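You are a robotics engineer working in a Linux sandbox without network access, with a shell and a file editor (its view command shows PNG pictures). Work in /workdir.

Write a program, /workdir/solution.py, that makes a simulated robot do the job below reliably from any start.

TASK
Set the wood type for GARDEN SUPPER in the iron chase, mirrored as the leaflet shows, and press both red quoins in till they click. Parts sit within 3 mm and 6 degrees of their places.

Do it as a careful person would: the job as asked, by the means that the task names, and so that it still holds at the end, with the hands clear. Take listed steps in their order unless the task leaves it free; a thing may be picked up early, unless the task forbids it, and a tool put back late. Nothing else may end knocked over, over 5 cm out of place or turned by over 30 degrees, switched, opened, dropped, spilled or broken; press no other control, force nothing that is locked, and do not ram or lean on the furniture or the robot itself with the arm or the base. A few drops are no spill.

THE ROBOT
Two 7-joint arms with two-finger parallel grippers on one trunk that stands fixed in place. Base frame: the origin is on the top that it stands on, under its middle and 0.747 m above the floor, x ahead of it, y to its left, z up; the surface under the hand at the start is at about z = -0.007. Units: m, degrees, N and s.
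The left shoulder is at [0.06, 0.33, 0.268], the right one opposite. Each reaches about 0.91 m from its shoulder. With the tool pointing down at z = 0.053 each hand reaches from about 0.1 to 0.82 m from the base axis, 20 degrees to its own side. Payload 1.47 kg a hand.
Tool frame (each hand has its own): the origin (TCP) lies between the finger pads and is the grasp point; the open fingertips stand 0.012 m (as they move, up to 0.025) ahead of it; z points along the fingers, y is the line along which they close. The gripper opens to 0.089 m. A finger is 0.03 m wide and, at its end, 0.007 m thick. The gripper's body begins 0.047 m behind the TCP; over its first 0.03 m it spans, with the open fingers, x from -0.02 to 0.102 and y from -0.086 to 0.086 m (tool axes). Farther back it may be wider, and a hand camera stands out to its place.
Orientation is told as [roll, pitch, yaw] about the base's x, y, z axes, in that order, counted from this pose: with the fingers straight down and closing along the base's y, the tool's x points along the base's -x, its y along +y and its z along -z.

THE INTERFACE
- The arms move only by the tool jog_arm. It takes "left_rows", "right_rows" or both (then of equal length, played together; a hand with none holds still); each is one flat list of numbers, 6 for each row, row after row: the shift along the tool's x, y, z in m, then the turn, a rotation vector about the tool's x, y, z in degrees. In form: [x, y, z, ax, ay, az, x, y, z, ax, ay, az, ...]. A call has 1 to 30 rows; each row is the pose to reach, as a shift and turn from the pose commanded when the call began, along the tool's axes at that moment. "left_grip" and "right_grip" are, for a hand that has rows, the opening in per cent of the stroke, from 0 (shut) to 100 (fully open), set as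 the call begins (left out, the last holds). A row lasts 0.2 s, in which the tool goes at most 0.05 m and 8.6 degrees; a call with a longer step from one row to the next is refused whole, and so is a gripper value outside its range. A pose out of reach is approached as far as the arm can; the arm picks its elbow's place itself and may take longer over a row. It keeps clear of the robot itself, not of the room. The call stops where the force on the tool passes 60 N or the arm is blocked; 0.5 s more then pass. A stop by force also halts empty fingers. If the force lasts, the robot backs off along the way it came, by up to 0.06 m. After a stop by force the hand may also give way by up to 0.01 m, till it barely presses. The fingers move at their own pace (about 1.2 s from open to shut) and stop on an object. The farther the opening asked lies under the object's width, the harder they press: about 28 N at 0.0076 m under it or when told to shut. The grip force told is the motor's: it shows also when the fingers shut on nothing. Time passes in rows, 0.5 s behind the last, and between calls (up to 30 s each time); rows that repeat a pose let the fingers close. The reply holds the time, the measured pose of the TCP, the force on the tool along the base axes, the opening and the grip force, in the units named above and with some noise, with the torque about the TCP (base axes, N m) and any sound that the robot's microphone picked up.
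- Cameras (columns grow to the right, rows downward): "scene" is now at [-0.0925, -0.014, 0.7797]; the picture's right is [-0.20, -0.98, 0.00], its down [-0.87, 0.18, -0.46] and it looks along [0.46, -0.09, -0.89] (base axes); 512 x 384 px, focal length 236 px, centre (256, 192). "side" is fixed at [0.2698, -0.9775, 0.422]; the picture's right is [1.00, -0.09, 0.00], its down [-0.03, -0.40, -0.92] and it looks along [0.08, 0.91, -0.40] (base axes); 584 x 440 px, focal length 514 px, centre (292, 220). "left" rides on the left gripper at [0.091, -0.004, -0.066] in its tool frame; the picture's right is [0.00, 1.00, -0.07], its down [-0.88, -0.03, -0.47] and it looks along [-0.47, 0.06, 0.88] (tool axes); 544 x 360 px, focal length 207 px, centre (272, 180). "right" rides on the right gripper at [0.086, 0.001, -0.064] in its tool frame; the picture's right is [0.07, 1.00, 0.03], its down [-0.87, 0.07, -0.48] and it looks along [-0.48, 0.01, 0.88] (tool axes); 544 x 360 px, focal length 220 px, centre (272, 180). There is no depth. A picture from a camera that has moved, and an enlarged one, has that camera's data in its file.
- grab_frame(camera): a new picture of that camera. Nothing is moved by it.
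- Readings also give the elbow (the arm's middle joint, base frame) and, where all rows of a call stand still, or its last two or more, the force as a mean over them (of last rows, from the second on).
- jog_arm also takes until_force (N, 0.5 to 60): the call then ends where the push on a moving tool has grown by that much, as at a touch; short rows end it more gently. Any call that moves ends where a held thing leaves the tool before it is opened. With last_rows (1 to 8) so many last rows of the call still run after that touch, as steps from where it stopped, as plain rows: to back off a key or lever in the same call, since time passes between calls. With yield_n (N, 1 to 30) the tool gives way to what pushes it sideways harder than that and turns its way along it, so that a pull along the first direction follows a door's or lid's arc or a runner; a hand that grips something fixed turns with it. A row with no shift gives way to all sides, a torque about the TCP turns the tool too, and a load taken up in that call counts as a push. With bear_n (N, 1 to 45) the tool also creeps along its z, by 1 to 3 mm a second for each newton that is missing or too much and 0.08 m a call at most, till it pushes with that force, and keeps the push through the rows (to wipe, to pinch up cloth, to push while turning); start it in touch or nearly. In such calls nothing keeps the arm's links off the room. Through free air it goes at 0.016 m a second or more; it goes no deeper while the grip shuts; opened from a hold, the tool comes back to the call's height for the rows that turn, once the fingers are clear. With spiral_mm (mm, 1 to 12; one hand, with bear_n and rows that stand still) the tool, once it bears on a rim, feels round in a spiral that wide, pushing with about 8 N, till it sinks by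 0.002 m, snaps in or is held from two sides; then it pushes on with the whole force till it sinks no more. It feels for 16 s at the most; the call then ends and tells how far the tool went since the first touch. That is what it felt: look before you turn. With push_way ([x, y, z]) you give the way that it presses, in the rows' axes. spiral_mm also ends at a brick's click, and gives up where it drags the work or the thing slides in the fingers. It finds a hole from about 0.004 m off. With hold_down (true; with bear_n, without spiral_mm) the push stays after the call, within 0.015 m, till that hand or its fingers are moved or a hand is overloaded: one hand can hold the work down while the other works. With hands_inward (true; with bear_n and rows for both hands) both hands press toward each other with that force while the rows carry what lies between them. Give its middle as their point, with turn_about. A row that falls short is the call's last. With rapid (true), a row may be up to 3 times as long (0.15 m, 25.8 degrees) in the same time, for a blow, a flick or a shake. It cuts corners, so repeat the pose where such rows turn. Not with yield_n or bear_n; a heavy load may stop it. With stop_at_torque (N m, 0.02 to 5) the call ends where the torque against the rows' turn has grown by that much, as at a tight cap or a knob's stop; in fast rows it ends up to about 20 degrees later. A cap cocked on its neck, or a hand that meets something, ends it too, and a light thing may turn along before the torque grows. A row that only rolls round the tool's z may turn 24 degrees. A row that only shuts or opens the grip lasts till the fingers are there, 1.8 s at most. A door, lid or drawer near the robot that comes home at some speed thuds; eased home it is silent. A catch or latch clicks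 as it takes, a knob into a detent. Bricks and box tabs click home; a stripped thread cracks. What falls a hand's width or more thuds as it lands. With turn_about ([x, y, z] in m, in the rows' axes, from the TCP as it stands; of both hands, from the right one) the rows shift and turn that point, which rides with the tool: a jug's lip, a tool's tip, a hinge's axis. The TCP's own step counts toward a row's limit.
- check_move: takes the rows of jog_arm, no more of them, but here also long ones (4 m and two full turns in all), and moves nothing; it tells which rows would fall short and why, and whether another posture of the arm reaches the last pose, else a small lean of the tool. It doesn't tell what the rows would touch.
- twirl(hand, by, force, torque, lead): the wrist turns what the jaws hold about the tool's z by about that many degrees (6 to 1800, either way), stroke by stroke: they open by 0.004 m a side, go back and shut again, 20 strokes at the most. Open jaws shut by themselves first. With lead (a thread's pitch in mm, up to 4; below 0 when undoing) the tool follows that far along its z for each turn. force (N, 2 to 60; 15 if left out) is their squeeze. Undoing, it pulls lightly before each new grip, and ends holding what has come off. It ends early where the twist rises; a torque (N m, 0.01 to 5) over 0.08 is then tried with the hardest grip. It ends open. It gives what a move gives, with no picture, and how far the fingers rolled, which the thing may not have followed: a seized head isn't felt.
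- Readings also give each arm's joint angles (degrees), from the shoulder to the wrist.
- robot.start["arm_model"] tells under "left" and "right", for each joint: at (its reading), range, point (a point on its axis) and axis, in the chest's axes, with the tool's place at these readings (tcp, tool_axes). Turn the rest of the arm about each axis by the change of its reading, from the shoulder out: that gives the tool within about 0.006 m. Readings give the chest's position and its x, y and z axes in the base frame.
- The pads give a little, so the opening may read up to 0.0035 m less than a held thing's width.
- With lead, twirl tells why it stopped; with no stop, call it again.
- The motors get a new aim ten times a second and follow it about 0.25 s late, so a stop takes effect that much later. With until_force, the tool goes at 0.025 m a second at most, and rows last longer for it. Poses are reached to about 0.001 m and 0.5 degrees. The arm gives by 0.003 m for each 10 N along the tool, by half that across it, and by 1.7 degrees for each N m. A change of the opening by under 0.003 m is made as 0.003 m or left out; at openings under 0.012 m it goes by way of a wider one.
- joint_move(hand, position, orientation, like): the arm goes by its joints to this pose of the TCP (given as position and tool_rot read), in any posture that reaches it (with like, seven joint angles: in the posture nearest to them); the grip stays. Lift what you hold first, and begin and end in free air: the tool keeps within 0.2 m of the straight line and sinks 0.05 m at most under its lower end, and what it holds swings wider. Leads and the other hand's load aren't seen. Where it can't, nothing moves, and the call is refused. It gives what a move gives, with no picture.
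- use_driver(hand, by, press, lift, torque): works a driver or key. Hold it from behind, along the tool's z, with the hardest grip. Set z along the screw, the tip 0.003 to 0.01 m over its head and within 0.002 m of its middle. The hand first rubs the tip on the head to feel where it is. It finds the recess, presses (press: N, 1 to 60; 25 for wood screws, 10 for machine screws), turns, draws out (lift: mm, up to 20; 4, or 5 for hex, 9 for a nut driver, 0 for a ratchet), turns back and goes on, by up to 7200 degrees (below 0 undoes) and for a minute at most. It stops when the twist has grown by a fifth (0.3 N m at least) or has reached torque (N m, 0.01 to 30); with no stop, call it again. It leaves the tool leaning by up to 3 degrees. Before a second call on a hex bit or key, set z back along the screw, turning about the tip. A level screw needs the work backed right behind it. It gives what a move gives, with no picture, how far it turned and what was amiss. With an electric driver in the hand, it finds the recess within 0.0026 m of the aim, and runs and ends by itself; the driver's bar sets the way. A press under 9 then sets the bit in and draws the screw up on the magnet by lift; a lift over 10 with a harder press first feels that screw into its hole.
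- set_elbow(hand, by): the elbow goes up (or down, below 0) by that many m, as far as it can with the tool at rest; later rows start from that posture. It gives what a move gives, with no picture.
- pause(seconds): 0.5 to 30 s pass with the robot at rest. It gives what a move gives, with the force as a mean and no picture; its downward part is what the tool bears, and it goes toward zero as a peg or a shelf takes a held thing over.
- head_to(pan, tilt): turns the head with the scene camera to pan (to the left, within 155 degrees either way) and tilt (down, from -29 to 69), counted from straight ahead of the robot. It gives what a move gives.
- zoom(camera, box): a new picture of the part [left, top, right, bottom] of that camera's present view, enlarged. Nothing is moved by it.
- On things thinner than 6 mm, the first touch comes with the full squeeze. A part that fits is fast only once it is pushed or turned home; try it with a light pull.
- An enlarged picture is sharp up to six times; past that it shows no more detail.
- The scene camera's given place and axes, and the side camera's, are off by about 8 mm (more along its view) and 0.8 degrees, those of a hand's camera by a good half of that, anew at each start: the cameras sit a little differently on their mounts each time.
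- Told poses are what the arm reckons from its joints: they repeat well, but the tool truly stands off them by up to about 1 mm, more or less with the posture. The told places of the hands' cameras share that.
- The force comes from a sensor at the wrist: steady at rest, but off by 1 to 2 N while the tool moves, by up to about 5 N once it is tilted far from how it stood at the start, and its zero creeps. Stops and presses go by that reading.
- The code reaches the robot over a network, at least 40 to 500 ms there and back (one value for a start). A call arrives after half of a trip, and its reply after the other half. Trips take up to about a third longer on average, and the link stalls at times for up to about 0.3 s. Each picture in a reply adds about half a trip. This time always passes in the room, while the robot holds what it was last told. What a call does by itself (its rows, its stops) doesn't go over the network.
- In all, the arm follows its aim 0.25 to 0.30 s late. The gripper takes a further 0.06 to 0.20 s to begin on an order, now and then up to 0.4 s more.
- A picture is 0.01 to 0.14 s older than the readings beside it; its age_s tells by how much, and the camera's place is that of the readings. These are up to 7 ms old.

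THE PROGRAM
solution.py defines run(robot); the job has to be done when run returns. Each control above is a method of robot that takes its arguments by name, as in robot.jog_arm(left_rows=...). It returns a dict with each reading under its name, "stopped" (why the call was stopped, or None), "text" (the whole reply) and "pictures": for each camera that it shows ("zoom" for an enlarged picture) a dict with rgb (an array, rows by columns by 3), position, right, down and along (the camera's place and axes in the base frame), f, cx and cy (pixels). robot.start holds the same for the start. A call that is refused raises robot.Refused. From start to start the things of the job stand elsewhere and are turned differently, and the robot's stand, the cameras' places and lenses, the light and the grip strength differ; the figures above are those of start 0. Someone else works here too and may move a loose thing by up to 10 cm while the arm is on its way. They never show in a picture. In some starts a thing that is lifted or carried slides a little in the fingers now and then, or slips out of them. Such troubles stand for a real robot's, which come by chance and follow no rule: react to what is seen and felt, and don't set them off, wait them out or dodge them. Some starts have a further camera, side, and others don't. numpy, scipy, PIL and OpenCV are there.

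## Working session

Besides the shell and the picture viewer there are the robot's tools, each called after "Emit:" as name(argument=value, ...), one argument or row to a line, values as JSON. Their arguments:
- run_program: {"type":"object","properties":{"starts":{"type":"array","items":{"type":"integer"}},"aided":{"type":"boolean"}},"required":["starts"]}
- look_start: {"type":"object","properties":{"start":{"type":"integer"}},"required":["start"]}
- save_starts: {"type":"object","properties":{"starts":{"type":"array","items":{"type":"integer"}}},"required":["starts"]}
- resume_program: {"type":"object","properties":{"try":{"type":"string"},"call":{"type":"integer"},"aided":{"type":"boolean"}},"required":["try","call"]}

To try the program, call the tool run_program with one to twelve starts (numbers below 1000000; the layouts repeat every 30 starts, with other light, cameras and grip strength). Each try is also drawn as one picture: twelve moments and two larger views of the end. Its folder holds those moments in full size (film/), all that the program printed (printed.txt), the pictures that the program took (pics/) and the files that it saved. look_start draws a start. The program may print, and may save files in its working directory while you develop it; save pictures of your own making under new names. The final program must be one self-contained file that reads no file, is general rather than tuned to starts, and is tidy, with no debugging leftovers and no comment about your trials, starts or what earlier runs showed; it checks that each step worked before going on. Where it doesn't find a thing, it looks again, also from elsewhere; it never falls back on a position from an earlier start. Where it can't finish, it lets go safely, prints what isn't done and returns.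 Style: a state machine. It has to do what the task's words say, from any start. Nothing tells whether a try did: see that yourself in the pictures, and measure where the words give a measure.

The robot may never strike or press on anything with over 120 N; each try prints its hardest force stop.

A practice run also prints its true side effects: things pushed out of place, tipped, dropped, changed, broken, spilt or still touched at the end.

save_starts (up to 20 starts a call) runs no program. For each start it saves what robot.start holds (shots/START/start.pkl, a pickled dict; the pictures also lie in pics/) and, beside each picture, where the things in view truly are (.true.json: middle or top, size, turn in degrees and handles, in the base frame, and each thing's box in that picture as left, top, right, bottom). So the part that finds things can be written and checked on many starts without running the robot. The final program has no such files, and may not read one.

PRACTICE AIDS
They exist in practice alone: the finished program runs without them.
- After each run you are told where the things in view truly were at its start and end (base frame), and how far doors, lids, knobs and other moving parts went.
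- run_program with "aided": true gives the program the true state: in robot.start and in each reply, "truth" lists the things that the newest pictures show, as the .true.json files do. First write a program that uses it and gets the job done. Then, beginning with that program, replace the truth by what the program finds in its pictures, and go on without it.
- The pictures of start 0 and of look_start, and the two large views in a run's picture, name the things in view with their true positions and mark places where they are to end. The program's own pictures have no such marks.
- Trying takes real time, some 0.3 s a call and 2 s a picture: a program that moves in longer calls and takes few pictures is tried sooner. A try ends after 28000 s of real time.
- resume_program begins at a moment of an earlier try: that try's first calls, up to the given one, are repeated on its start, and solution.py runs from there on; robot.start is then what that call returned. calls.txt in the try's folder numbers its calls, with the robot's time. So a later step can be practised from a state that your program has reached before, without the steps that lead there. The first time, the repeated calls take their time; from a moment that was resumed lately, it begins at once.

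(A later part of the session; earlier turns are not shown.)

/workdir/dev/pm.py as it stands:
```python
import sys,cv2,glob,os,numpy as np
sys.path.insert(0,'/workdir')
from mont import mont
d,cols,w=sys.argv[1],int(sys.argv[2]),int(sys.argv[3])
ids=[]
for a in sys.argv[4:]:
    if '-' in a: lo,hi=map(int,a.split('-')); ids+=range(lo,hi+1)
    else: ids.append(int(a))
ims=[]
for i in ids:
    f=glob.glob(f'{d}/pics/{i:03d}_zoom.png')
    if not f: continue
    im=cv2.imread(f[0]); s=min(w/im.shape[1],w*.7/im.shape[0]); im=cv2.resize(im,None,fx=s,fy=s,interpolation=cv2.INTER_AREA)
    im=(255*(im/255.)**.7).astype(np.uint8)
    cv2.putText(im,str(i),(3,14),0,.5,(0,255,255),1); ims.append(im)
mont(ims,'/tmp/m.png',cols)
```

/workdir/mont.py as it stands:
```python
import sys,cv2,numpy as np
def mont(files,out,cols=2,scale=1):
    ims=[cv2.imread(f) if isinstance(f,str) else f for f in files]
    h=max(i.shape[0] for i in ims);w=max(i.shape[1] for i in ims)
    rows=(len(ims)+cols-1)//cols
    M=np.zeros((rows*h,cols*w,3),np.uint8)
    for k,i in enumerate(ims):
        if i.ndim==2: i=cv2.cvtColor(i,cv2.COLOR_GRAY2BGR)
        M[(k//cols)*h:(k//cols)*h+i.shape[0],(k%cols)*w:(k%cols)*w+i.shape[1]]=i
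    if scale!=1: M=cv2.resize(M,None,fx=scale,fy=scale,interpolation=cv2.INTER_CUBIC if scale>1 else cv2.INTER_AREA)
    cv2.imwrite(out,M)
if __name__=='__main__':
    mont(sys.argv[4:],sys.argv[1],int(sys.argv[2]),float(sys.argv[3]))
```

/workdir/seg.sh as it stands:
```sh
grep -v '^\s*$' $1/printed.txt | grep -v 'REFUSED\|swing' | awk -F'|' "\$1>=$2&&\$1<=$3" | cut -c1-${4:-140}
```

```bash
cd /workdir && grep -n -i "quoin" src/a_base.py src/b_shapes.py src/f_room.py src/g_plan.py | cut -c1-200; cat dev/tail.py | cut -c1-220
```

```text
src/a_base.py:1:"""Sets the wood type for GARDEN SUPPER in the chase, mirrored, and presses both quoins in.
src/b_shapes.py:14:STRIPE_HALF = np.array([18.2, 2.75]) * MM   # the bright stripe on top of a quoin
src/b_shapes.py:20:         "strip": (140.0, 14.0, 12.0), "quoin": (50.3, 18.3, 21.3)}
src/b_shapes.py:130:    """A block, strip or quoin. Origin: the middle of its body; the axes are the chase's once it is set."""
src/b_shapes.py:135:        self.radius = {"quoin": 1.8, "strip": 0.4}.get(kind, 0.8) * MM
src/b_shapes.py:167:        if self.kind == "quoin" and from_above and not coarse:
src/b_shapes.py:195:                                     self.radius + 0.7 * MM, RED if self.kind == "quoin" else PLAIN))
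src/f_room.py:5:ROWS = ("GARDEN"[::-1], ["strip"], ["leaf", "daisy", "leaf"], ["strip"], "SUPPER"[::-1], ["strip"], ["quoin"] * 2)
src/f_room.py:40:        beside, short, high = {"strip": (3, 25, 3), "quoin": (3, 3, 8)}.get(self.kind, for_block)
src/f_room.py:56:            if shape.kind == "quoin":
src/g_plan.py:57:    elif part.kind == "quoin":


# ================================================================ development tracing (not in the final program)
import time, pickle, traceback, functools
np.set_printoptions(precision=1, suppress=True, linewidth=200)
J = None; NCALL = [0]; TRUTH = []
def P(*a): print('%d|%.0f' % (NCALL[0], J.link.readings['clock'] if J else 0), *a)
def tk(t):
    k = t['name'].replace('letter ', '').replace(' block', '').replace('spacing ', ''); return k.upper() if len(k) == 1 else k
def desc(p):
    if p is None: return 'None'
    s = '%s %.2f %s yaw%.0f tilt%.0f%s' % (p.kind, p.score, (p.pose[:3, 3] * 1e3).round().astype(int), yaw_of(p.pose), np.degrees(np.arccos(np.clip(p.pose[2, 2], -1, 1))), '' if p.faced else ' UNFACED')
    T = [t for t in J.link.readings.get('truth') or [] if tk(t) == p.kind and norm(np.array(t['centre']) - p.pose[:3, 3]) < .03]
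    if T: s += ' err%s y%.0f T%d' % ((p.box.pose[:3, 3] - T[0]['centre']) * 1e3, wrap(2 * (yaw_of(p.pose) - T[0]['yaw'])) / 2 if p.shape.reversible else wrap(yaw_of(p.pose) - T[0]['yaw']), T[0]['tilt'])
    return s
def hook(cls, name, after, before=None):
    f = getattr(cls, name)
    @functools.wraps(f)
    def g(self, *a, **k):
        b = before(self, *a) if before else None
        r = f(self, *a, **k); after(self, r, b, *a, **k); return r
    setattr(cls, name, g)
def _call(s, r, b, control, **k):
    NCALL[0] += 1
    if r.get('stopped') and 'as much as was asked' not in r['stopped']: P('  STOP', control, r['stopped'][:150])
    for l in r['text'].splitlines():
        if l.startswith('heard'): P('  HEARD', l)
        if 'short' in l: P('  SHORT', control, l[:170])
hook(Link, 'call', _call)
def _view(s, v, b, pic):
    v.id = NCALL[0]
    META[v.id] = dict(mount=v.mount, screens=[(x.pose, x.half) for x in v.screens], pic={k: x for k, x in pic.items() if k != 'rgb'})
    cv2.imwrite('v%04d.png' % v.id, np.asarray(pic['rgb'])[:, :, ::-1])
META = {}
hook(Camera, '_view', _view)
def ch(s): return '%s %.2f' % (s.bench.chase[:3, 3] * 1e3, yaw_of(s.bench.chase))
def F(s): return s.bench.chase[:3, :3].T @ s.grasp.arm.force
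hook(Job, 'calibrate_hand', lambda s, r, b, a: P('cal', a.name, round(r, 4), ch(s)))
hook(Job, 'survey', lambda s, r, b: P('survey', '; '.join('%s %.2f (%.0f,%.0f)%s' % (p.kind, p.score, *p.pose[:2, 3] * 1e3, '' if p.upright else 'L') for p in s.bench.loose), 'leaflet', (s.bench.fixtures[-1].pose @ shift
hook(Job, 'look_at', lambda s, r, b, e: P('LOOK', s.slot, '->', desc(r)))
hook(Job, 'look_around', lambda s, r, b, p: P('  around', np.array(p) * 1e3, [desc(x)[:24] for x in r]))
hook(Job, 'look_for_tumbled', lambda s, r, b, sh, p, rad: P('  tumbled', p[:2, 3] * 1e3, desc(r)))
hook(Job, 'pick', lambda s, r, b: P('  pick', s.grasp.arm.name, 'cost %.1f lean %.0f open %.1f w %.1f/%.1f' % (s.grasp.cost, np.degrees(np.arccos(min(1, -s.grasp.tool[2, 2]))), (s.grasp.opening - s.grasp.width) * 500, s.
hook(Job, 'measure_grip', lambda s, r, b: P('  grip', r, 'score %.2f' % max(FITS[b[1]:]), len(FITS) - b[1], (inv(s.grasp.grip) - inv(b[0]))[:3, 3] * 1e3, rotvec(inv(s.grasp.grip) @ b[0]), 'tip %.1f at %.0f' % (s.fingerti
hook(Job, 'track_chase', lambda s, r, b, a: (P('  chase', r, ch(s), 'share', ' HIGH '.join('%.2f' % x for x in CS)), CS.clear()))
hook(Job, 'lower', lambda s, r, b, *a, **k: (not r or s.link.readings['stopped']) and P('  lower', r, np.array(a) * 1e3, s.held_offset() * 1e3, F(s)))
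hook(Job, 'slide_left', lambda s, r, b, *a, **k: P('  slide', r is not None, s.held_offset() * 1e3, F(s)))
hook(Job, 'leave_part', lambda *a: None, lambda s: P('  leave', s.held_offset() * 1e3, F(s)))
hook(Job, 'sits', lambda s, r, b, slot, v, w: P('  sits', slot.kind, r, '%.2f' % LAST[0].score, (LAST[0].pose - slot.pose)[:3, 3] * 1e3, rotvec(LAST[0].pose)))
MOVES = []
hook(Arm, 'move', lambda s, r, b, *a, **k: MOVES.append((s.pose, s.force, bool(r))))
hook(Job, 'push', lambda s, r, b, arm, sl: P('  push', r, *['%s%s%s' % (apply(inv(s.bench.chase), m[0][:3, 3])[1:] * 1e3 - (1e3 * (sl[0].pose[1, 3] - sl[0].shape.half[1]), 24.4), (s.bench.chase[:3, :3].T @ m[1])[1:], '*'
hook(Bench, '_go', lambda s, r, b, arm, goal, load: r or P('  NOGO', arm.name, goal[:3, 3] * 1e3, arm.joints, arm.solve(goal)))
hook(Arm, 'swing', lambda s, r, b, p, q: (r or abs(s.joints - q).max() > 12) and P('  swing', r, b, q, s.joints), lambda s, *a: s.joints)
for n in ('put_aside', 'recover', 'back_out', 'make_room', 'press_quoin', 'review', 'check_forme'):
    hook(Job, n, lambda *a: None, lambda s, n=n: P('  ' + n.upper()))
hook(Bench, '_unfold', lambda s, r, b, arm, sp: P('  UNFOLD', b, arm.joints), lambda s, arm, sp: arm.joints)
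hook(Job, 'take_back', lambda s, r, b, sl: P('  TAKEBACK', sl))
hook(Job, 'let_go', lambda *a: None, lambda s: print(traceback.format_exc()[-900:]))
FITS = []; LAST = [None]; SHARES = []
_fp = fit_part; _fe = fit_edges
def fit_part(*a, **k):
    r = _fp(*a, **k); FITS.append(r.score); LAST[0] = r; return r
def fit_edges(*a, **k):
    r = _fe(*a, **k); SHARES.append(r[1]); return r
CS = []; _fc = follow_chase; _sc = search_chase
def follow_chase(*a):
    r = _fc(*a); CS.append(r[1]); return r
def search_chase(*a):
    r = _sc(*a); CS[-1] = r[1]; return r
DROPS = 0
def harness(robot):
    rng = np.random.default_rng(int(abs(robot.start['left_position'][0]) * 1e4) + int(robot.start['pictures']['scene']['rgb'].sum() % 1000))
    plan = set(rng.choice(20, DROPS, replace=False).tolist()); edge = [bool(DROPS)]; carry = Job.carry
    def f(s):
        i = s.bench.slots.index(s.slot); g = s.grasp; arm = g.arm
        if s.slot.kind == 'strip' and edge[0]:
            edge[0] = False; g.rest = turn(x=75)
            for pose in itertools.islice(free_poses(s.bench, g, s.overview), 6):
                if s.bench.travel(arm, pose @ g.grip, g.load): break
        elif i in plan:
            plan.remove(i)
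            pose = s.bench.chase @ shift(*rng.uniform(-.07, .07, 2), .036 + g.shape.half[2]) @ turn(z=rng.uniform(-60, 60)) @ turn(*rng.uniform(-12, 12, 2)) @ g.grip
            s.bench.travel(arm, shift(z=.012) @ pose, g.load)
        else: return carry(s)
        P('  DROP', s.slot, (inv(s.bench.chase) @ arm.pose)[:3, 3] * 1e3); arm.set_opening(arm.opening + .012); raise Slipped
    f.__name__ = 'carry'; Job.carry = f
hook(Job, 'perched_end', lambda s, r, b, sl, v: r and P('  PERCHED', r))
hook(Job, 'push_off_wall', lambda s, r, b, arm, sl, side: P('  NUDGE', *['%s%s%s' % (apply(inv(s.bench.chase), m[0][:3, 3]) * 1e3, (s.bench.chase[:3, :3].T @ m[1]), '*' * m[2]) for m in MOVES[-7:-1]]))
STRIPTEST = 0
def strip_harness(robot):
    rng = np.random.default_rng(int(robot.start['pictures']['scene']['rgb'].sum() % 1000))
    modes = dict(zip((1, 3, 5), rng.permutation(['left', 'right', 'high', 'low']))); plain = Job.set_strip
    def f(s):
        m = modes.pop(s.slot.row, None); P('  MODE', m)
        if m in ('high', 'low'):
            k = 1 if m == 'high' else -.75
            s.grasp.grip = shift(z=4 * MM * k) @ turn(y=3 * k) @ s.grasp.grip
        if m in ('left', 'right'):
            k = -1 if m == 'left' else 1
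            s.lower(k * rng.uniform(4, 9) * MM, -16.3 * MM * s.bench.scale if s.slot.row == 5 else -21 * MM, 6 * MM, -4 * k)
            return s.leave_part()
        return plain(s)
    f.__name__ = 'set_strip'; Job.set_strip = f
def run(robot):
    harness(robot)
    if STRIPTEST: strip_harness(robot)
    global J
    t0 = time.time(); J = Job(robot)
    f = Link.call
    def limited(s, *a, **k):
        if NCALL[0] > LIMIT: raise RuntimeError('call limit')
        try: return f(s, *a, **k)
        except robot.Refused as e: P('  REFUSED', a, str(e)[:200]); raise
    Link.call = limited
    try: J.run()
    except Exception: print(traceback.format_exc()[-1500:])
    finally:
        b = J.bench
        pickle.dump(dict(views=META, chase=b.chase, scale=b.scale, table=b.table), open('meta.pkl', 'wb'))
        print('real %.0f cpu %.0f' % (time.time() - t0, time.process_time()), 'set', sum(s.filled is not None for s in b.slots))
        print(' ' * 3000)
LIMIT = 1300
```

```bash
cd /workdir && for d in runs/036_* runs/037_* runs/040_* runs/042_*; do echo "== $d"; awk '/LOOK quoin/{q=1} q' $d/printed.txt | grep -E "HEARD|PRESS_QUOIN|leave|TAKEBACK|STOP jog|lower" | sed -E 's/\|[0-9]+ +/ /; s/HEARD heard: //; s/STOP jog_arm stopped in row ([0-9]+).*left the tool.*/LEFT/; s/(leave \[[^]]*\]).*/\1/; s/PRESS_QUOIN/PRESS/' | tr -s ' ' | tr '\n' ';' | cut -c1-420; echo; done
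```

```text
== runs/036_start113
621 leave [-0.4 -0.2 1.5];625 PRESS;636 snap;655 leave [-0.3 0.3 1.1];659 PRESS;669 snap;

== runs/036_start114
716 leave [-0.2 0.1 1.9];720 PRESS;730 snap;755 leave [-0.4 0.7 1. ];759 PRESS;769 snap;

== runs/036_start115
694 leave [-0.2 0.5 1.2];698 PRESS;704 LEFT;710 LEFT;715 snap;738 leave [0.6 0.1 1.5];742 PRESS;747 snap;

== runs/036_start116
612 snap;613 leave [ 0. -0. -0.6];635 snap;636 leave [ 0.3 -0.2 0.4];

== runs/036_start117
725 leave [-0.6 0.3 1.6];729 PRESS;734 snap;755 leave [ 0.1 -0.2 1.7];759 PRESS;769 snap;

== runs/036_start118
710 snap;711 leave [-0.4 0.1 -0.7];733 snap;734 leave [-0. 0.1 -0.2];

== runs/036_start119
622 leave [-0.3 1.4 1. ];626 PRESS;636 snap;684 leave [-0.1 0.6 0.6];688 PRESS;696 LEFT;703 snap;

== runs/036_start120
685 snap;686 leave [-0.4 0. -0.5];709 leave [-0.6 -0.1 1.7];713 PRESS;718 snap;

== runs/036_start121
595 snap;596 leave [-0.1 0.3 -0.2];620 snap;621 leave [ 0.2 0.2 -0.1];

== runs/036_start122
776 leave [-0.3 0.8 1.1];780 PRESS;785 snap;806 leave [0.3 0.1 1.4];810 PRESS;815 snap;

== runs/036_start123
692 snap;693 leave [-0.4 0. -0.5];713 LEFT;795 thud;850 snap;851 leave [-0.2 0.2 -0.4];

== runs/036_start124
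705 snap;706 leave [-0. -0. -0.1];741 snap;742 leave [ 0.2 -0.7 -0.6];

== runs/037_start125
590 leave [-0.3 0.8 0.3];594 PRESS;605 LEFT;610 snap;657 leave [0. 0.6 0.8];661 PRESS;666 snap;

== runs/037_start126
642 snap;643 leave [0.2 0.4 0.5];664 snap;665 leave [ 0.1 0.2 -0.3];

== runs/037_start127
635 leave [-0.3 1.5 0.1];639 PRESS;644 snap;666 leave [-0.1 0.8 1.4];670 PRESS;680 snap;

== runs/037_start128
632 leave [0.4 0.6 1.1];636 PRESS;646 snap;667 leave [0.4 0.4 0.6];671 PRESS;677 LEFT;682 snap;

== runs/037_start129
636 leave [0.8 0.3 1.4];640 PRESS;645 snap;673 leave [-0.8 0.1 0. ];677 PRESS;688 LEFT;695 TAKEBACK quoin (row 7, place 2);737 leave [-0.2 0.3 1.1];741 PRESS;746 snap;

== runs/037_start134
648 snap;649 leave [ 0.5 -0.3 -0.1];670 snap;671 leave [ 0.2 -0.7 -0.6];

== runs/037_start135
653 snap;654 leave [-0.1 0.7 -0.3];695 snap;696 leave [ 0.4 0.9 -0.7];

== runs/037_start140
702 leave [-0.4 0.8 0.1];706 PRESS;711 snap;742 leave [-0. 0.2 1.1];746 PRESS;752 snap;

== runs/037_start144
856 snap;857 leave [-0.1 -1.1 -0.8];878 snap;879 leave [ 0.4 -0.1 -0.5];

== runs/037_start145
721 snap;722 leave [ 0.2 -0.7 -0.4];748 snap;749 leave [ 0.2 -0.1 0.2];

== runs/037_start149
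725 snap;726 leave [-0.2 0.6 -0.5];768 snap;769 leave [0. 0.2 0.4];

== runs/037_start153
648 leave [0.6 0.5 2. ];652 PRESS;662 snap;683 leave [-0.6 0.2 1.4];687 PRESS;697 snap;

== runs/040_start104
649 leave [-0.3 0.9 1. ];653 PRESS;659 LEFT;665 snap;692 snap;693 leave [-0.3 0.5 -0.9];

== runs/040_start130
694 leave [0.3 0.9 1.7];698 PRESS;704 snap;759 leave [-0.6 1.3 0.9];763 PRESS;768 snap;

== runs/040_start136
705 snap;706 leave [-0.1 -0.2 -0.2];746 snap;747 leave [ 0. -0.2 -0. ];

== runs/040_start141
703 snap;704 leave [ 0.1 0.2 -0.4];753 snap;754 leave [ 0.1 0.1 -0.4];

== runs/040_start142
623 leave [ 0.1 -0.2 1.6];627 PRESS;637 snap;658 leave [-0.4 -0.1 1.6];662 PRESS;667 snap;

== runs/040_start146
638 leave [-0.5 0.1 1.2];642 PRESS;647 snap;682 leave [0.8 0.3 1.1];686 PRESS;696 snap;

== runs/042_start130
675 leave [-0.4 0.6 0. ];679 PRESS;684 snap;704 leave [-0.5 0.7 0.7];708 PRESS;713 snap;

== runs/042_start160
727 leave [-0.6 0.9 0.5];731 PRESS;741 snap;742 LEFT;742 pop;743 snap;748 LEFT;773 leave [-0.2 0.6 0.6];777 PRESS;782 snap;
```

Emit:
resume_program(
  try="043_start163",
  call=756,
)

```text
start 163: the program ran to its end; ended at 1495 s after 0 calls; force stops 0; side effects: forme quoin1 is still touched; picture: runs/048_start163/film.png
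truly, at the start (base frame, m): iron chase middle [0.323, 0.002, 0.003], turned -83.0 degrees; letter g block middle [0.489, 0.029, 0.005], turned 159.0 degrees; letter a block middle [0.389, 0.142, 0.009], turned -73.0 degrees; letter r block middle [0.221, 0.247, 0.012], turned -61.0 degrees; letter d block middle [0.468, -0.082, 0.005], turned 109.0 degrees; letter e block middle [0.169, -0.305, 0.005], turned -100.0 degrees; letter n block middle [0.375, 0.25, 0.012], turned 66.0 degrees; spacing strip middle [0.36, -0.211, 0.006], turned 88.0 degrees; leaf block middle [0.47, 0.144, 0.01], turned 109.0 degrees; daisy block middle [0.1, -0.241, 0.005], turned -30.0 degrees; leaf block middle [0.232, 0.148, 0.005], turned 68.0 degrees; spacing strip middle [0.431, -0.273, 0.006], turned -131.0 degrees; letter s block middle [0.496, -0.168, 0.012], turned -36.0 degrees; letter u block middle [0.369, 0.411, 0.012], turned 65.0 degrees; letter p block middle [0.378, 0.344, 0.012], turned 149.0 degrees; letter p block middle [0.163, 0.246, 0.005], turned -17.0 degrees
truly, at the end (base frame, m): iron chase middle [0.327, 0.011, 0.003], turned -84.0 degrees; letter g block middle [0.388, -0.04, 0.014], turned -84.0 degrees; letter a block middle [0.386, -0.016, 0.014], turned -84.0 degrees; letter r block middle [0.383, 0.008, 0.014], turned -84.0 degrees; letter d block middle [0.381, 0.031, 0.014], turned -84.0 degrees; letter e block middle [0.302, 0.045, 0.014], turned -84.0 degrees; letter n block middle [0.376, 0.074, 0.014], turned -84.0 degrees; spacing strip middle [0.361, 0.014, 0.009], turned -84.0 degrees; leaf block middle [0.348, -0.028, 0.014], turned 96.0 degrees; daisy block middle [0.344, 0.013, 0.014], turned 96.0 degrees; leaf block middle [0.339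, 0.055, 0.014], turned -84.0 degrees; spacing strip middle [0.327, 0.011, 0.009], turned 96.0 degrees; letter s block middle [0.312, -0.05, 0.014], turned -84.0 degrees; letter u block middle [0.309, -0.025, 0.014], turned -84.0 degrees; letter p block middle [0.304, 0.024, 0.014], turned -84.0 degrees; letter p block middle [0.307, 0.0, 0.014], turned -84.0 degrees
clock: 1495.0
right_position: [0.2598, 0.0367, 0.0491]
right_tool_rot: [0.4, 0.5, -82.4]
right_ft_force: [1.1, -0.3, 2.0]
right_gripper_width: 0.0009
right_grasp_force: 0.1
stopped in row 23 (right hand): the force on the tool changed by as much as was asked; the commanded pose now lies on the row's line, as far along as the tool got
```

Emit:
resume_program(
  try="043_start163",
  call=761,
)

```text
start 163: the program ran to its end; ended at 1508 s after 0 calls; force stops 0; side effects: forme quoin1 is still touched; picture: runs/049_start163/film.png
truly, at the start (base frame, m): iron chase middle [0.323, 0.002, 0.003], turned -83.0 degrees; letter g block middle [0.489, 0.029, 0.005], turned 159.0 degrees; letter a block middle [0.389, 0.142, 0.009], turned -73.0 degrees; letter r block middle [0.221, 0.247, 0.012], turned -61.0 degrees; letter d block middle [0.468, -0.082, 0.005], turned 109.0 degrees; letter e block middle [0.169, -0.305, 0.005], turned -100.0 degrees; letter n block middle [0.375, 0.25, 0.012], turned 66.0 degrees; spacing strip middle [0.36, -0.211, 0.006], turned 88.0 degrees; leaf block middle [0.47, 0.144, 0.01], turned 109.0 degrees; daisy block middle [0.1, -0.241, 0.005], turned -30.0 degrees; leaf block middle [0.232, 0.148, 0.005], turned 68.0 degrees; spacing strip middle [0.431, -0.273, 0.006], turned -131.0 degrees; letter s block middle [0.496, -0.168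, 0.012], turned -36.0 degrees; letter u block middle [0.369, 0.411, 0.012], turned 65.0 degrees; letter p block middle [0.378, 0.344, 0.012], turned 149.0 degrees; letter p block middle [0.163, 0.246, 0.005], turned -17.0 degrees
truly, at the end (base frame, m): iron chase middle [0.329, 0.015, 0.003], turned -85.0 degrees; letter g block middle [0.389, -0.037, 0.014], turned -85.0 degrees; letter a block middle [0.387, -0.013, 0.014], turned -85.0 degrees; letter r block middle [0.385, 0.011, 0.014], turned -85.0 degrees; letter d block middle [0.383, 0.034, 0.014], turned -85.0 degrees; letter e block middle [0.304, 0.049, 0.014], turned -85.0 degrees; letter n block middle [0.379, 0.077, 0.014], turned -85.0 degrees; spacing strip middle [0.362, 0.017, 0.009], turned -85.0 degrees; leaf block middle [0.349, -0.025, 0.014], turned 95.0 degrees; daisy block middle [0.346, 0.017, 0.014], turned 95.0 degrees; leaf block middle [0.342, 0.059, 0.014], turned -85.0 degrees; spacing strip middle [0.329, 0.015, 0.009], turned 95.0 degrees; letter s block middle [0.312, -0.045, 0.014], turned -85.0 degrees; letter u block middle [0.31, -0.021, 0.014], turned -85.0 degrees; letter p block middle [0.306, 0.028, 0.014], turned -85.0 degrees; letter p block middle [0.308, 0.004, 0.014], turned -85.0 degrees
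clock: 1507.7
right_position: [0.26, 0.0372, 0.0477]
right_tool_rot: [0.8, 0.3, -82.3]
right_ft_force: [-4.0, -8.9, 42.3]
right_gripper_width: 0.0
right_grasp_force: 21.6
heard: snap
```

```bash
cd /workdir && sh seg.sh runs/037_start129 665 750 200 | head -50; python3 dev/pm.py runs/043_start163 5 340 880-1010
```

```text
669|1205   chase True [315.3 -70.8   0.8] -95.19 share 0.75 HIGH 1.00
673|1213   leave [-0.8  0.1  0. ] [ 0.6 -1.5  1.6]
677|1217   sits quoin True 0.99 [-0.9  0.5  0. ] [ 0.   0.  -0.1]
677|1217   PRESS_QUOIN
688|1244   STOP jog_arm stopped in row 2 (right hand): the held thing left the tool; the commanded pose is now the measured one
695|1259   TAKEBACK quoin (row 7, place 2)
700|1272   pick right cost 1.2 lean 0 open 7.0 w 51.3/51.6 -> aside 1
701|1273   PUT_ASIDE
713|1291 LOOK quoin (row 7, place 2) -> quoin 0.95 [180  29   3] yaw90 tilt0
713|1291   CHECK_FORME
718|1301   chase True [314.9 -70.9   0.4] -95.36 share 0.97
718|1301   sits N True 0.78 [-0.2  0.   1. ] [-0.7  1.6 -0. ]
718|1301   sits E True 0.83 [0.1 0.2 0.8] [ 0.6 -1.4  0.6]
718|1301   sits D True 0.83 [-0.3  0.2  0.5] [-0.1 -1.6 -0. ]
718|1301   sits R True 0.87 [-0.6  0.2 -2.1] [-0.4 -1.6 -0.1]
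718|1301   sits A True 0.90 [-1.4  0.1 -1.5] [-0.5  1.1  0.5]
718|1301   sits G True 0.83 [-1.6 -0.   1. ] [-0.9 -0.4 -0.4]
718|1301   sits leaf True 0.82 [-0.7  0.6  0.2] [-0.3  1.4  0.3]
718|1301   sits daisy True 0.85 [-1.   0.5  0.3] [-1.3  0.1 -0.3]
718|1301   sits leaf True 0.85 [-0.8  0.6  0.4] [-0.9 -0.7 -0.3]
718|1301   sits R True 0.85 [-0.5  1.2  0.5] [-0.9  1.2  0.2]
718|1301   sits E True 0.87 [-0.3  1.5 -0.1] [ 0.6 -1.3 -0. ]
718|1301   sits P True 0.88 [-0.7  2.4 -1.1] [ 4.3 -1.3  0. ]
718|1301   sits P True 0.89 [-0.5  1.7 -0.8] [ 1.3 -3.   0.1]
718|1301   sits U True 0.91 [-1.2  1.6 -0.2] [ 0.8 -1.5  0.2]
718|1301   sits S True 0.87 [0.1 1.4 0.1] [ 0.1 -0.3  0.5]
722|1310 LOOK quoin (row 7, place 2) -> quoin 0.93 [180  30   3] yaw90 tilt0
727|1324   pick right cost 0.8 lean 0 open 7.0 w 51.3/51.6 -> lift
732|1332   grip True score 1.00 1 [ 0.1 -0.1  1. ] [0.4 1.9 0.3] tip 14.5 at 0 2
733|1332   chase True [315.  -70.8   0.4] -95.28 share 1.00
737|1340   leave [-0.2  0.3  1.1] [1.  0.2 0.5]
741|1345   sits quoin True 0.99 [-0.5  1.5  0. ] [0.  0.  0.7]
741|1345   PRESS_QUOIN
746|1361   HEARD heard: snap
748|1365   REVIEW
```

View /tmp/m.png

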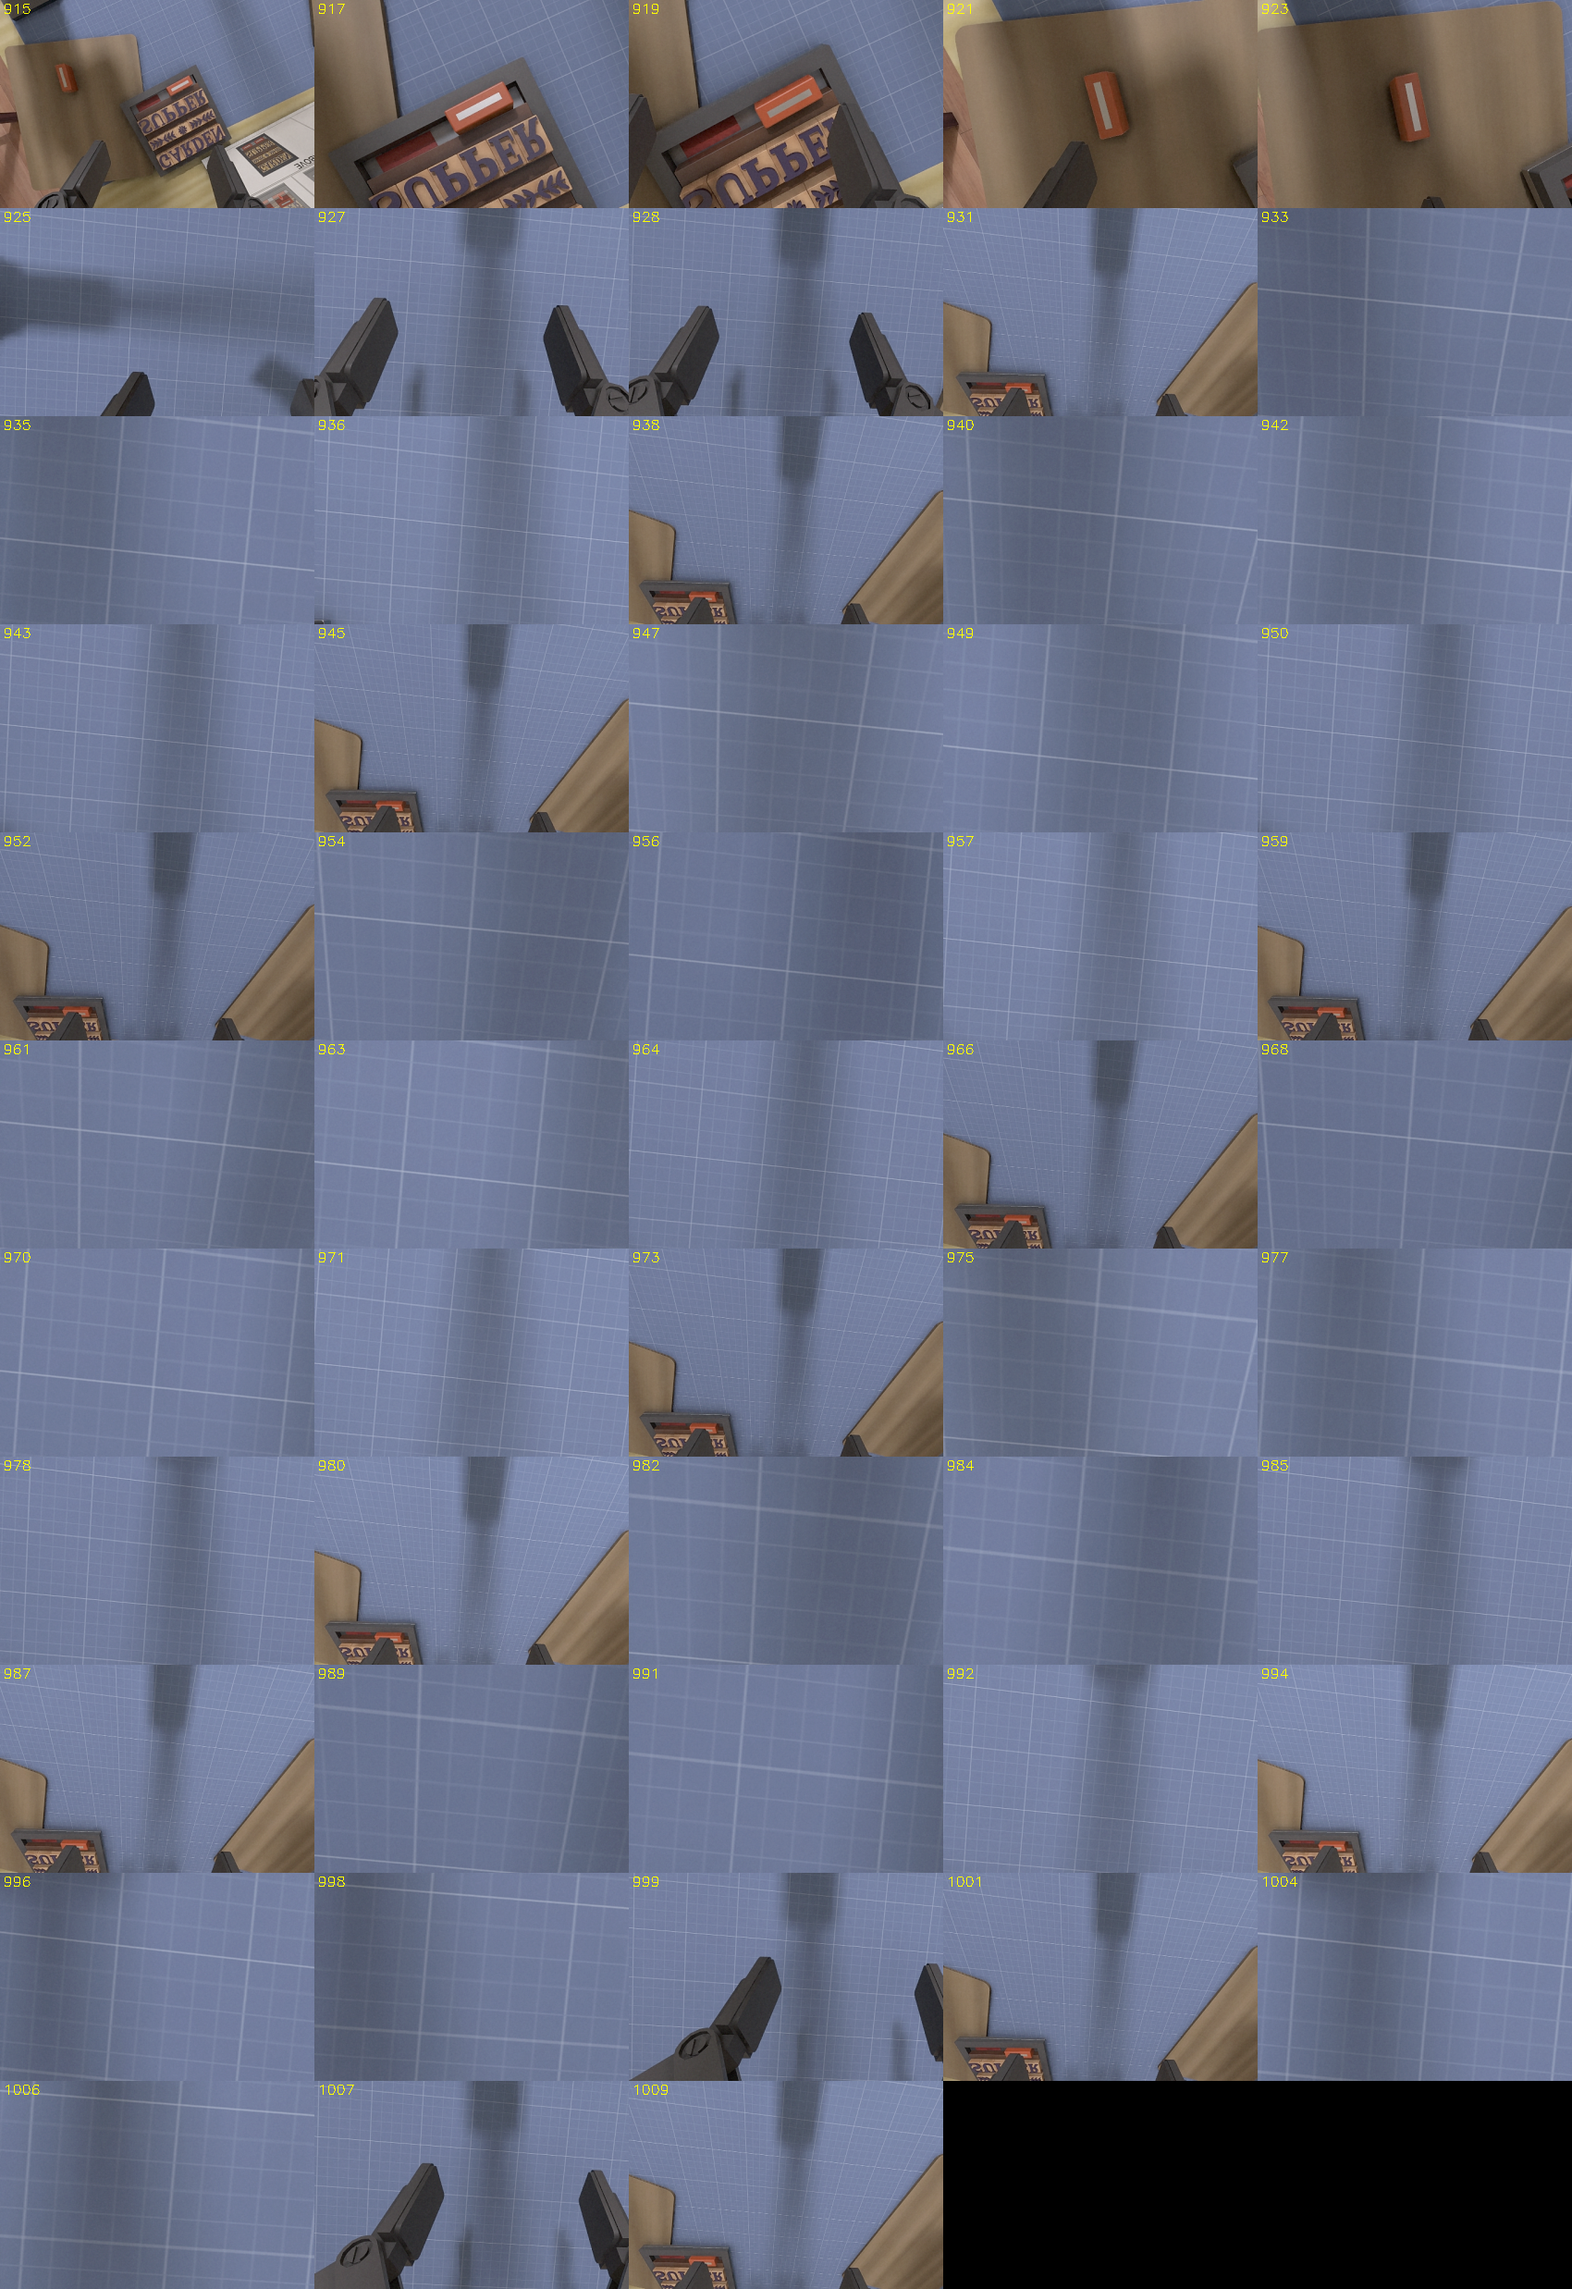

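Emit:
resume_program(
  try="043_start163",
  call=762,
)

```text
start 163: the program ran to its end; ended at 1509 s after 0 calls; force stops 0; side effects: the hand isn't clear of forme quoin1; picture: runs/050_start163/film.png
truly, at the start (base frame, m): iron chase middle [0.323, 0.002, 0.003], turned -83.0 degrees; letter g block middle [0.489, 0.029, 0.005], turned 159.0 degrees; letter a block middle [0.389, 0.142, 0.009], turned -73.0 degrees; letter r block middle [0.221, 0.247, 0.012], turned -61.0 degrees; letter d block middle [0.468, -0.082, 0.005], turned 109.0 degrees; letter e block middle [0.169, -0.305, 0.005], turned -100.0 degrees; letter n block middle [0.375, 0.25, 0.012], turned 66.0 degrees; spacing strip middle [0.36, -0.211, 0.006], turned 88.0 degrees; leaf block middle [0.47, 0.144, 0.01], turned 109.0 degrees; daisy block middle [0.1, -0.241, 0.005], turned -30.0 degrees; leaf block middle [0.232, 0.148, 0.005], turned 68.0 degrees; spacing strip middle [0.431, -0.273, 0.006], turned -131.0 degrees; letter s block middle [0.496, -0.168, 0.012], turned -36.0 degrees; letter u block middle [0.369, 0.411, 0.012], turned 65.0 degrees; letter p block middle [0.378, 0.344, 0.012], turned 149.0 degrees; letter p block middle [0.163, 0.246, 0.005], turned -17.0 degrees
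truly, at the end (base frame, m): iron chase middle [0.327, 0.013, 0.003], turned -84.0 degrees; letter g block middle [0.388, -0.038, 0.014], turned -84.0 degrees; letter a block middle [0.386, -0.014, 0.014], turned -84.0 degrees; letter r block middle [0.383, 0.01, 0.014], turned -84.0 degrees; letter d block middle [0.38, 0.033, 0.014], turned -84.0 degrees; letter e block middle [0.301, 0.047, 0.014], turned -84.0 degrees; letter n block middle [0.376, 0.076, 0.014], turned -84.0 degrees; spacing strip middle [0.36, 0.016, 0.009], turned -84.0 degrees; leaf block middle [0.348, -0.027, 0.014], turned 96.0 degrees; daisy block middle [0.344, 0.015, 0.014], turned 96.0 degrees; leaf block middle [0.339, 0.057, 0.014], turned -84.0 degrees; spacing strip middle [0.327, 0.013, 0.009], turned 96.0 degrees; letter s block middle [0.312, -0.048, 0.014], turned -84.0 degrees; letter u block middle [0.309, -0.024, 0.014], turned -84.0 degrees; letter p block middle [0.304, 0.025, 0.014], turned -84.0 degrees; letter p block middle [0.307, 0.001, 0.014], turned -84.0 degrees
clock: 1509.0
right_position: [0.2564, 0.0316, 0.0613]
right_tool_rot: [0.0, 0.2, -82.2]
right_ft_force: [0.4, -0.2, -0.2]
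right_gripper_width: 0.002
right_grasp_force: 0.1
heard: pop
stopped in row 4 (right hand): the held thing left the tool; the commanded pose is now the measured one
```

Emit:
resume_program(
  try="043_start163",
  call=763,
)

```text
start 163: the program ran to its end; ended at 1511 s after 0 calls; force stops 0; side effects: none; picture: runs/051_start163/film.png
truly, at the start (base frame, m): iron chase middle [0.323, 0.002, 0.003], turned -83.0 degrees; letter g block middle [0.489, 0.029, 0.005], turned 159.0 degrees; letter a block middle [0.389, 0.142, 0.009], turned -73.0 degrees; letter r block middle [0.221, 0.247, 0.012], turned -61.0 degrees; letter d block middle [0.468, -0.082, 0.005], turned 109.0 degrees; letter e block middle [0.169, -0.305, 0.005], turned -100.0 degrees; letter n block middle [0.375, 0.25, 0.012], turned 66.0 degrees; spacing strip middle [0.36, -0.211, 0.006], turned 88.0 degrees; leaf block middle [0.47, 0.144, 0.01], turned 109.0 degrees; daisy block middle [0.1, -0.241, 0.005], turned -30.0 degrees; leaf block middle [0.232, 0.148, 0.005], turned 68.0 degrees; spacing strip middle [0.431, -0.273, 0.006], turned -131.0 degrees; letter s block middle [0.496, -0.168, 0.012], turned -36.0 degrees; letter u block middle [0.369, 0.411, 0.012], turned 65.0 degrees; letter p block middle [0.378, 0.344, 0.012], turned 149.0 degrees; letter p block middle [0.163, 0.246, 0.005], turned -17.0 degrees
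truly, at the end (base frame, m): iron chase middle [0.327, 0.013, 0.003], turned -84.0 degrees; letter g block middle [0.388, -0.038, 0.014], turned -84.0 degrees; letter a block middle [0.386, -0.014, 0.014], turned -84.0 degrees; letter r block middle [0.383, 0.01, 0.014], turned -84.0 degrees; letter d block middle [0.38, 0.033, 0.014], turned -84.0 degrees; letter e block middle [0.301, 0.047, 0.014], turned -84.0 degrees; letter n block middle [0.376, 0.076, 0.014], turned -84.0 degrees; spacing strip middle [0.36, 0.016, 0.009], turned -84.0 degrees; leaf block middle [0.348, -0.027, 0.014], turned 96.0 degrees; daisy block middle [0.344, 0.015, 0.014], turned 96.0 degrees; leaf block middle [0.339, 0.057, 0.014], turned -84.0 degrees; spacing strip middle [0.327, 0.013, 0.009], turned 96.0 degrees; letter s block middle [0.312, -0.048, 0.014], turned -84.0 degrees; letter u block middle [0.309, -0.024, 0.014], turned -84.0 degrees; letter p block middle [0.304, 0.025, 0.014], turned -84.0 degrees; letter p block middle [0.307, 0.001, 0.014], turned -84.0 degrees
clock: 1511.1
right_position: [0.2564, 0.0312, 0.061]
right_tool_rot: [-0.1, 0.2, -82.2]
right_ft_force: [0.1, -0.1, -0.3]
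right_mean force: [0.26, -0.22, -0.36]
right_gripper_width: 0.0887
right_grasp_force: 0.1
heard: snap
```

```bash
cd /workdir && grep -n "^def \|^class " src/c_view.py src/d_find.py | tr '\n' ' '; echo; awk '/^def find_chase/,/^def calibrate/' src/d_find.py; awk '/^def follow_chase/,/^def find_leaflet/' src/d_find.py | head -70
```

```text
src/c_view.py:5:def redness(rgb): src/c_view.py:9:def woodness(rgb, shade_proof=0.55): src/c_view.py:14:class View: src/c_view.py:79:class Edges: src/c_view.py:119:def fit_edges(views, shape, pose, reach, loose, screens=()): src/c_view.py:152:def _edge_equations(view, edge, pose): src/c_view.py:165:def outline_match(views, shape, pose, screens=()): src/c_view.py:175:def edge_maps(view, point, slack): src/c_view.py:192:def sweep(views, boxes, offsets, slack): src/c_view.py:213:def best_places(scores, offsets, count, spacing): src/c_view.py:223:def split_size(pose): src/c_view.py:229:def red_patches(view, z, smallest, largest): src/c_view.py:248:def find_chase(view, shape, z, contents=()): src/c_view.py:270:def fit_chase(view, shape, guess, contents): src/c_view.py:279:def follow_chase(view, shape, last, contents): src/c_view.py:287:def search_chase(view, shape, last, contents): src/c_view.py:299:def calibrate(views, shape, z): src/c_view.py:328:def find_leaflet(view, chase, table): src/d_find.py:5:class Part: src/d_find.py:28:def distinct(parts): src/d_find.py:36:def level_map(view, z, step): src/d_find.py:46:def peaks(values, width, least, most): src/d_find.py:56:def glyph_templates(slope): src/d_find.py:78:def glyph_guesses(view, point, normal, scale): src/d_find.py:103:def glyph_match(view, shape, pose, screens=()): src/d_find.py:117:def fit_part(views, shape, pose, reach, loose, screens=()): src/d_find.py:125:def best_of(parts, least=-1.0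): src/d_find.py:129:def body_colours(views, shape, pose): src/d_find.py:134:def identify_block(view, point, normals, scale): src/d_find.py:154:def confirm_block(views, view, block): src/d_find.py:173:def find_blocks(view, ground, scale): src/d_find.py:190:def strip_guesses(view, ground, scale): src/d_find.py:224:def fit_strip(views, shape, guess, ground): src/d_find.py:243:def stripe_seen(view, shape, pose): src/d_find.py:253:def find_quoins(views, ground, scale): src/d_find.py:273:def fit_tumbled(views, shape, poses, offsets, count, spacing, screens): src/d_find.py:282:def fit_body(views, shape, pose, screens): src/d_find.py:287:def ink_share(views, shape, pose, screens): src/d_find.py:296:def find_tumbled(views, shape, middle, radius, grounds, known): src/d_find.py:329:def rescored(views, part): src/d_find.py:335:def find_parts(views, ground, scale, strips=()): 
```

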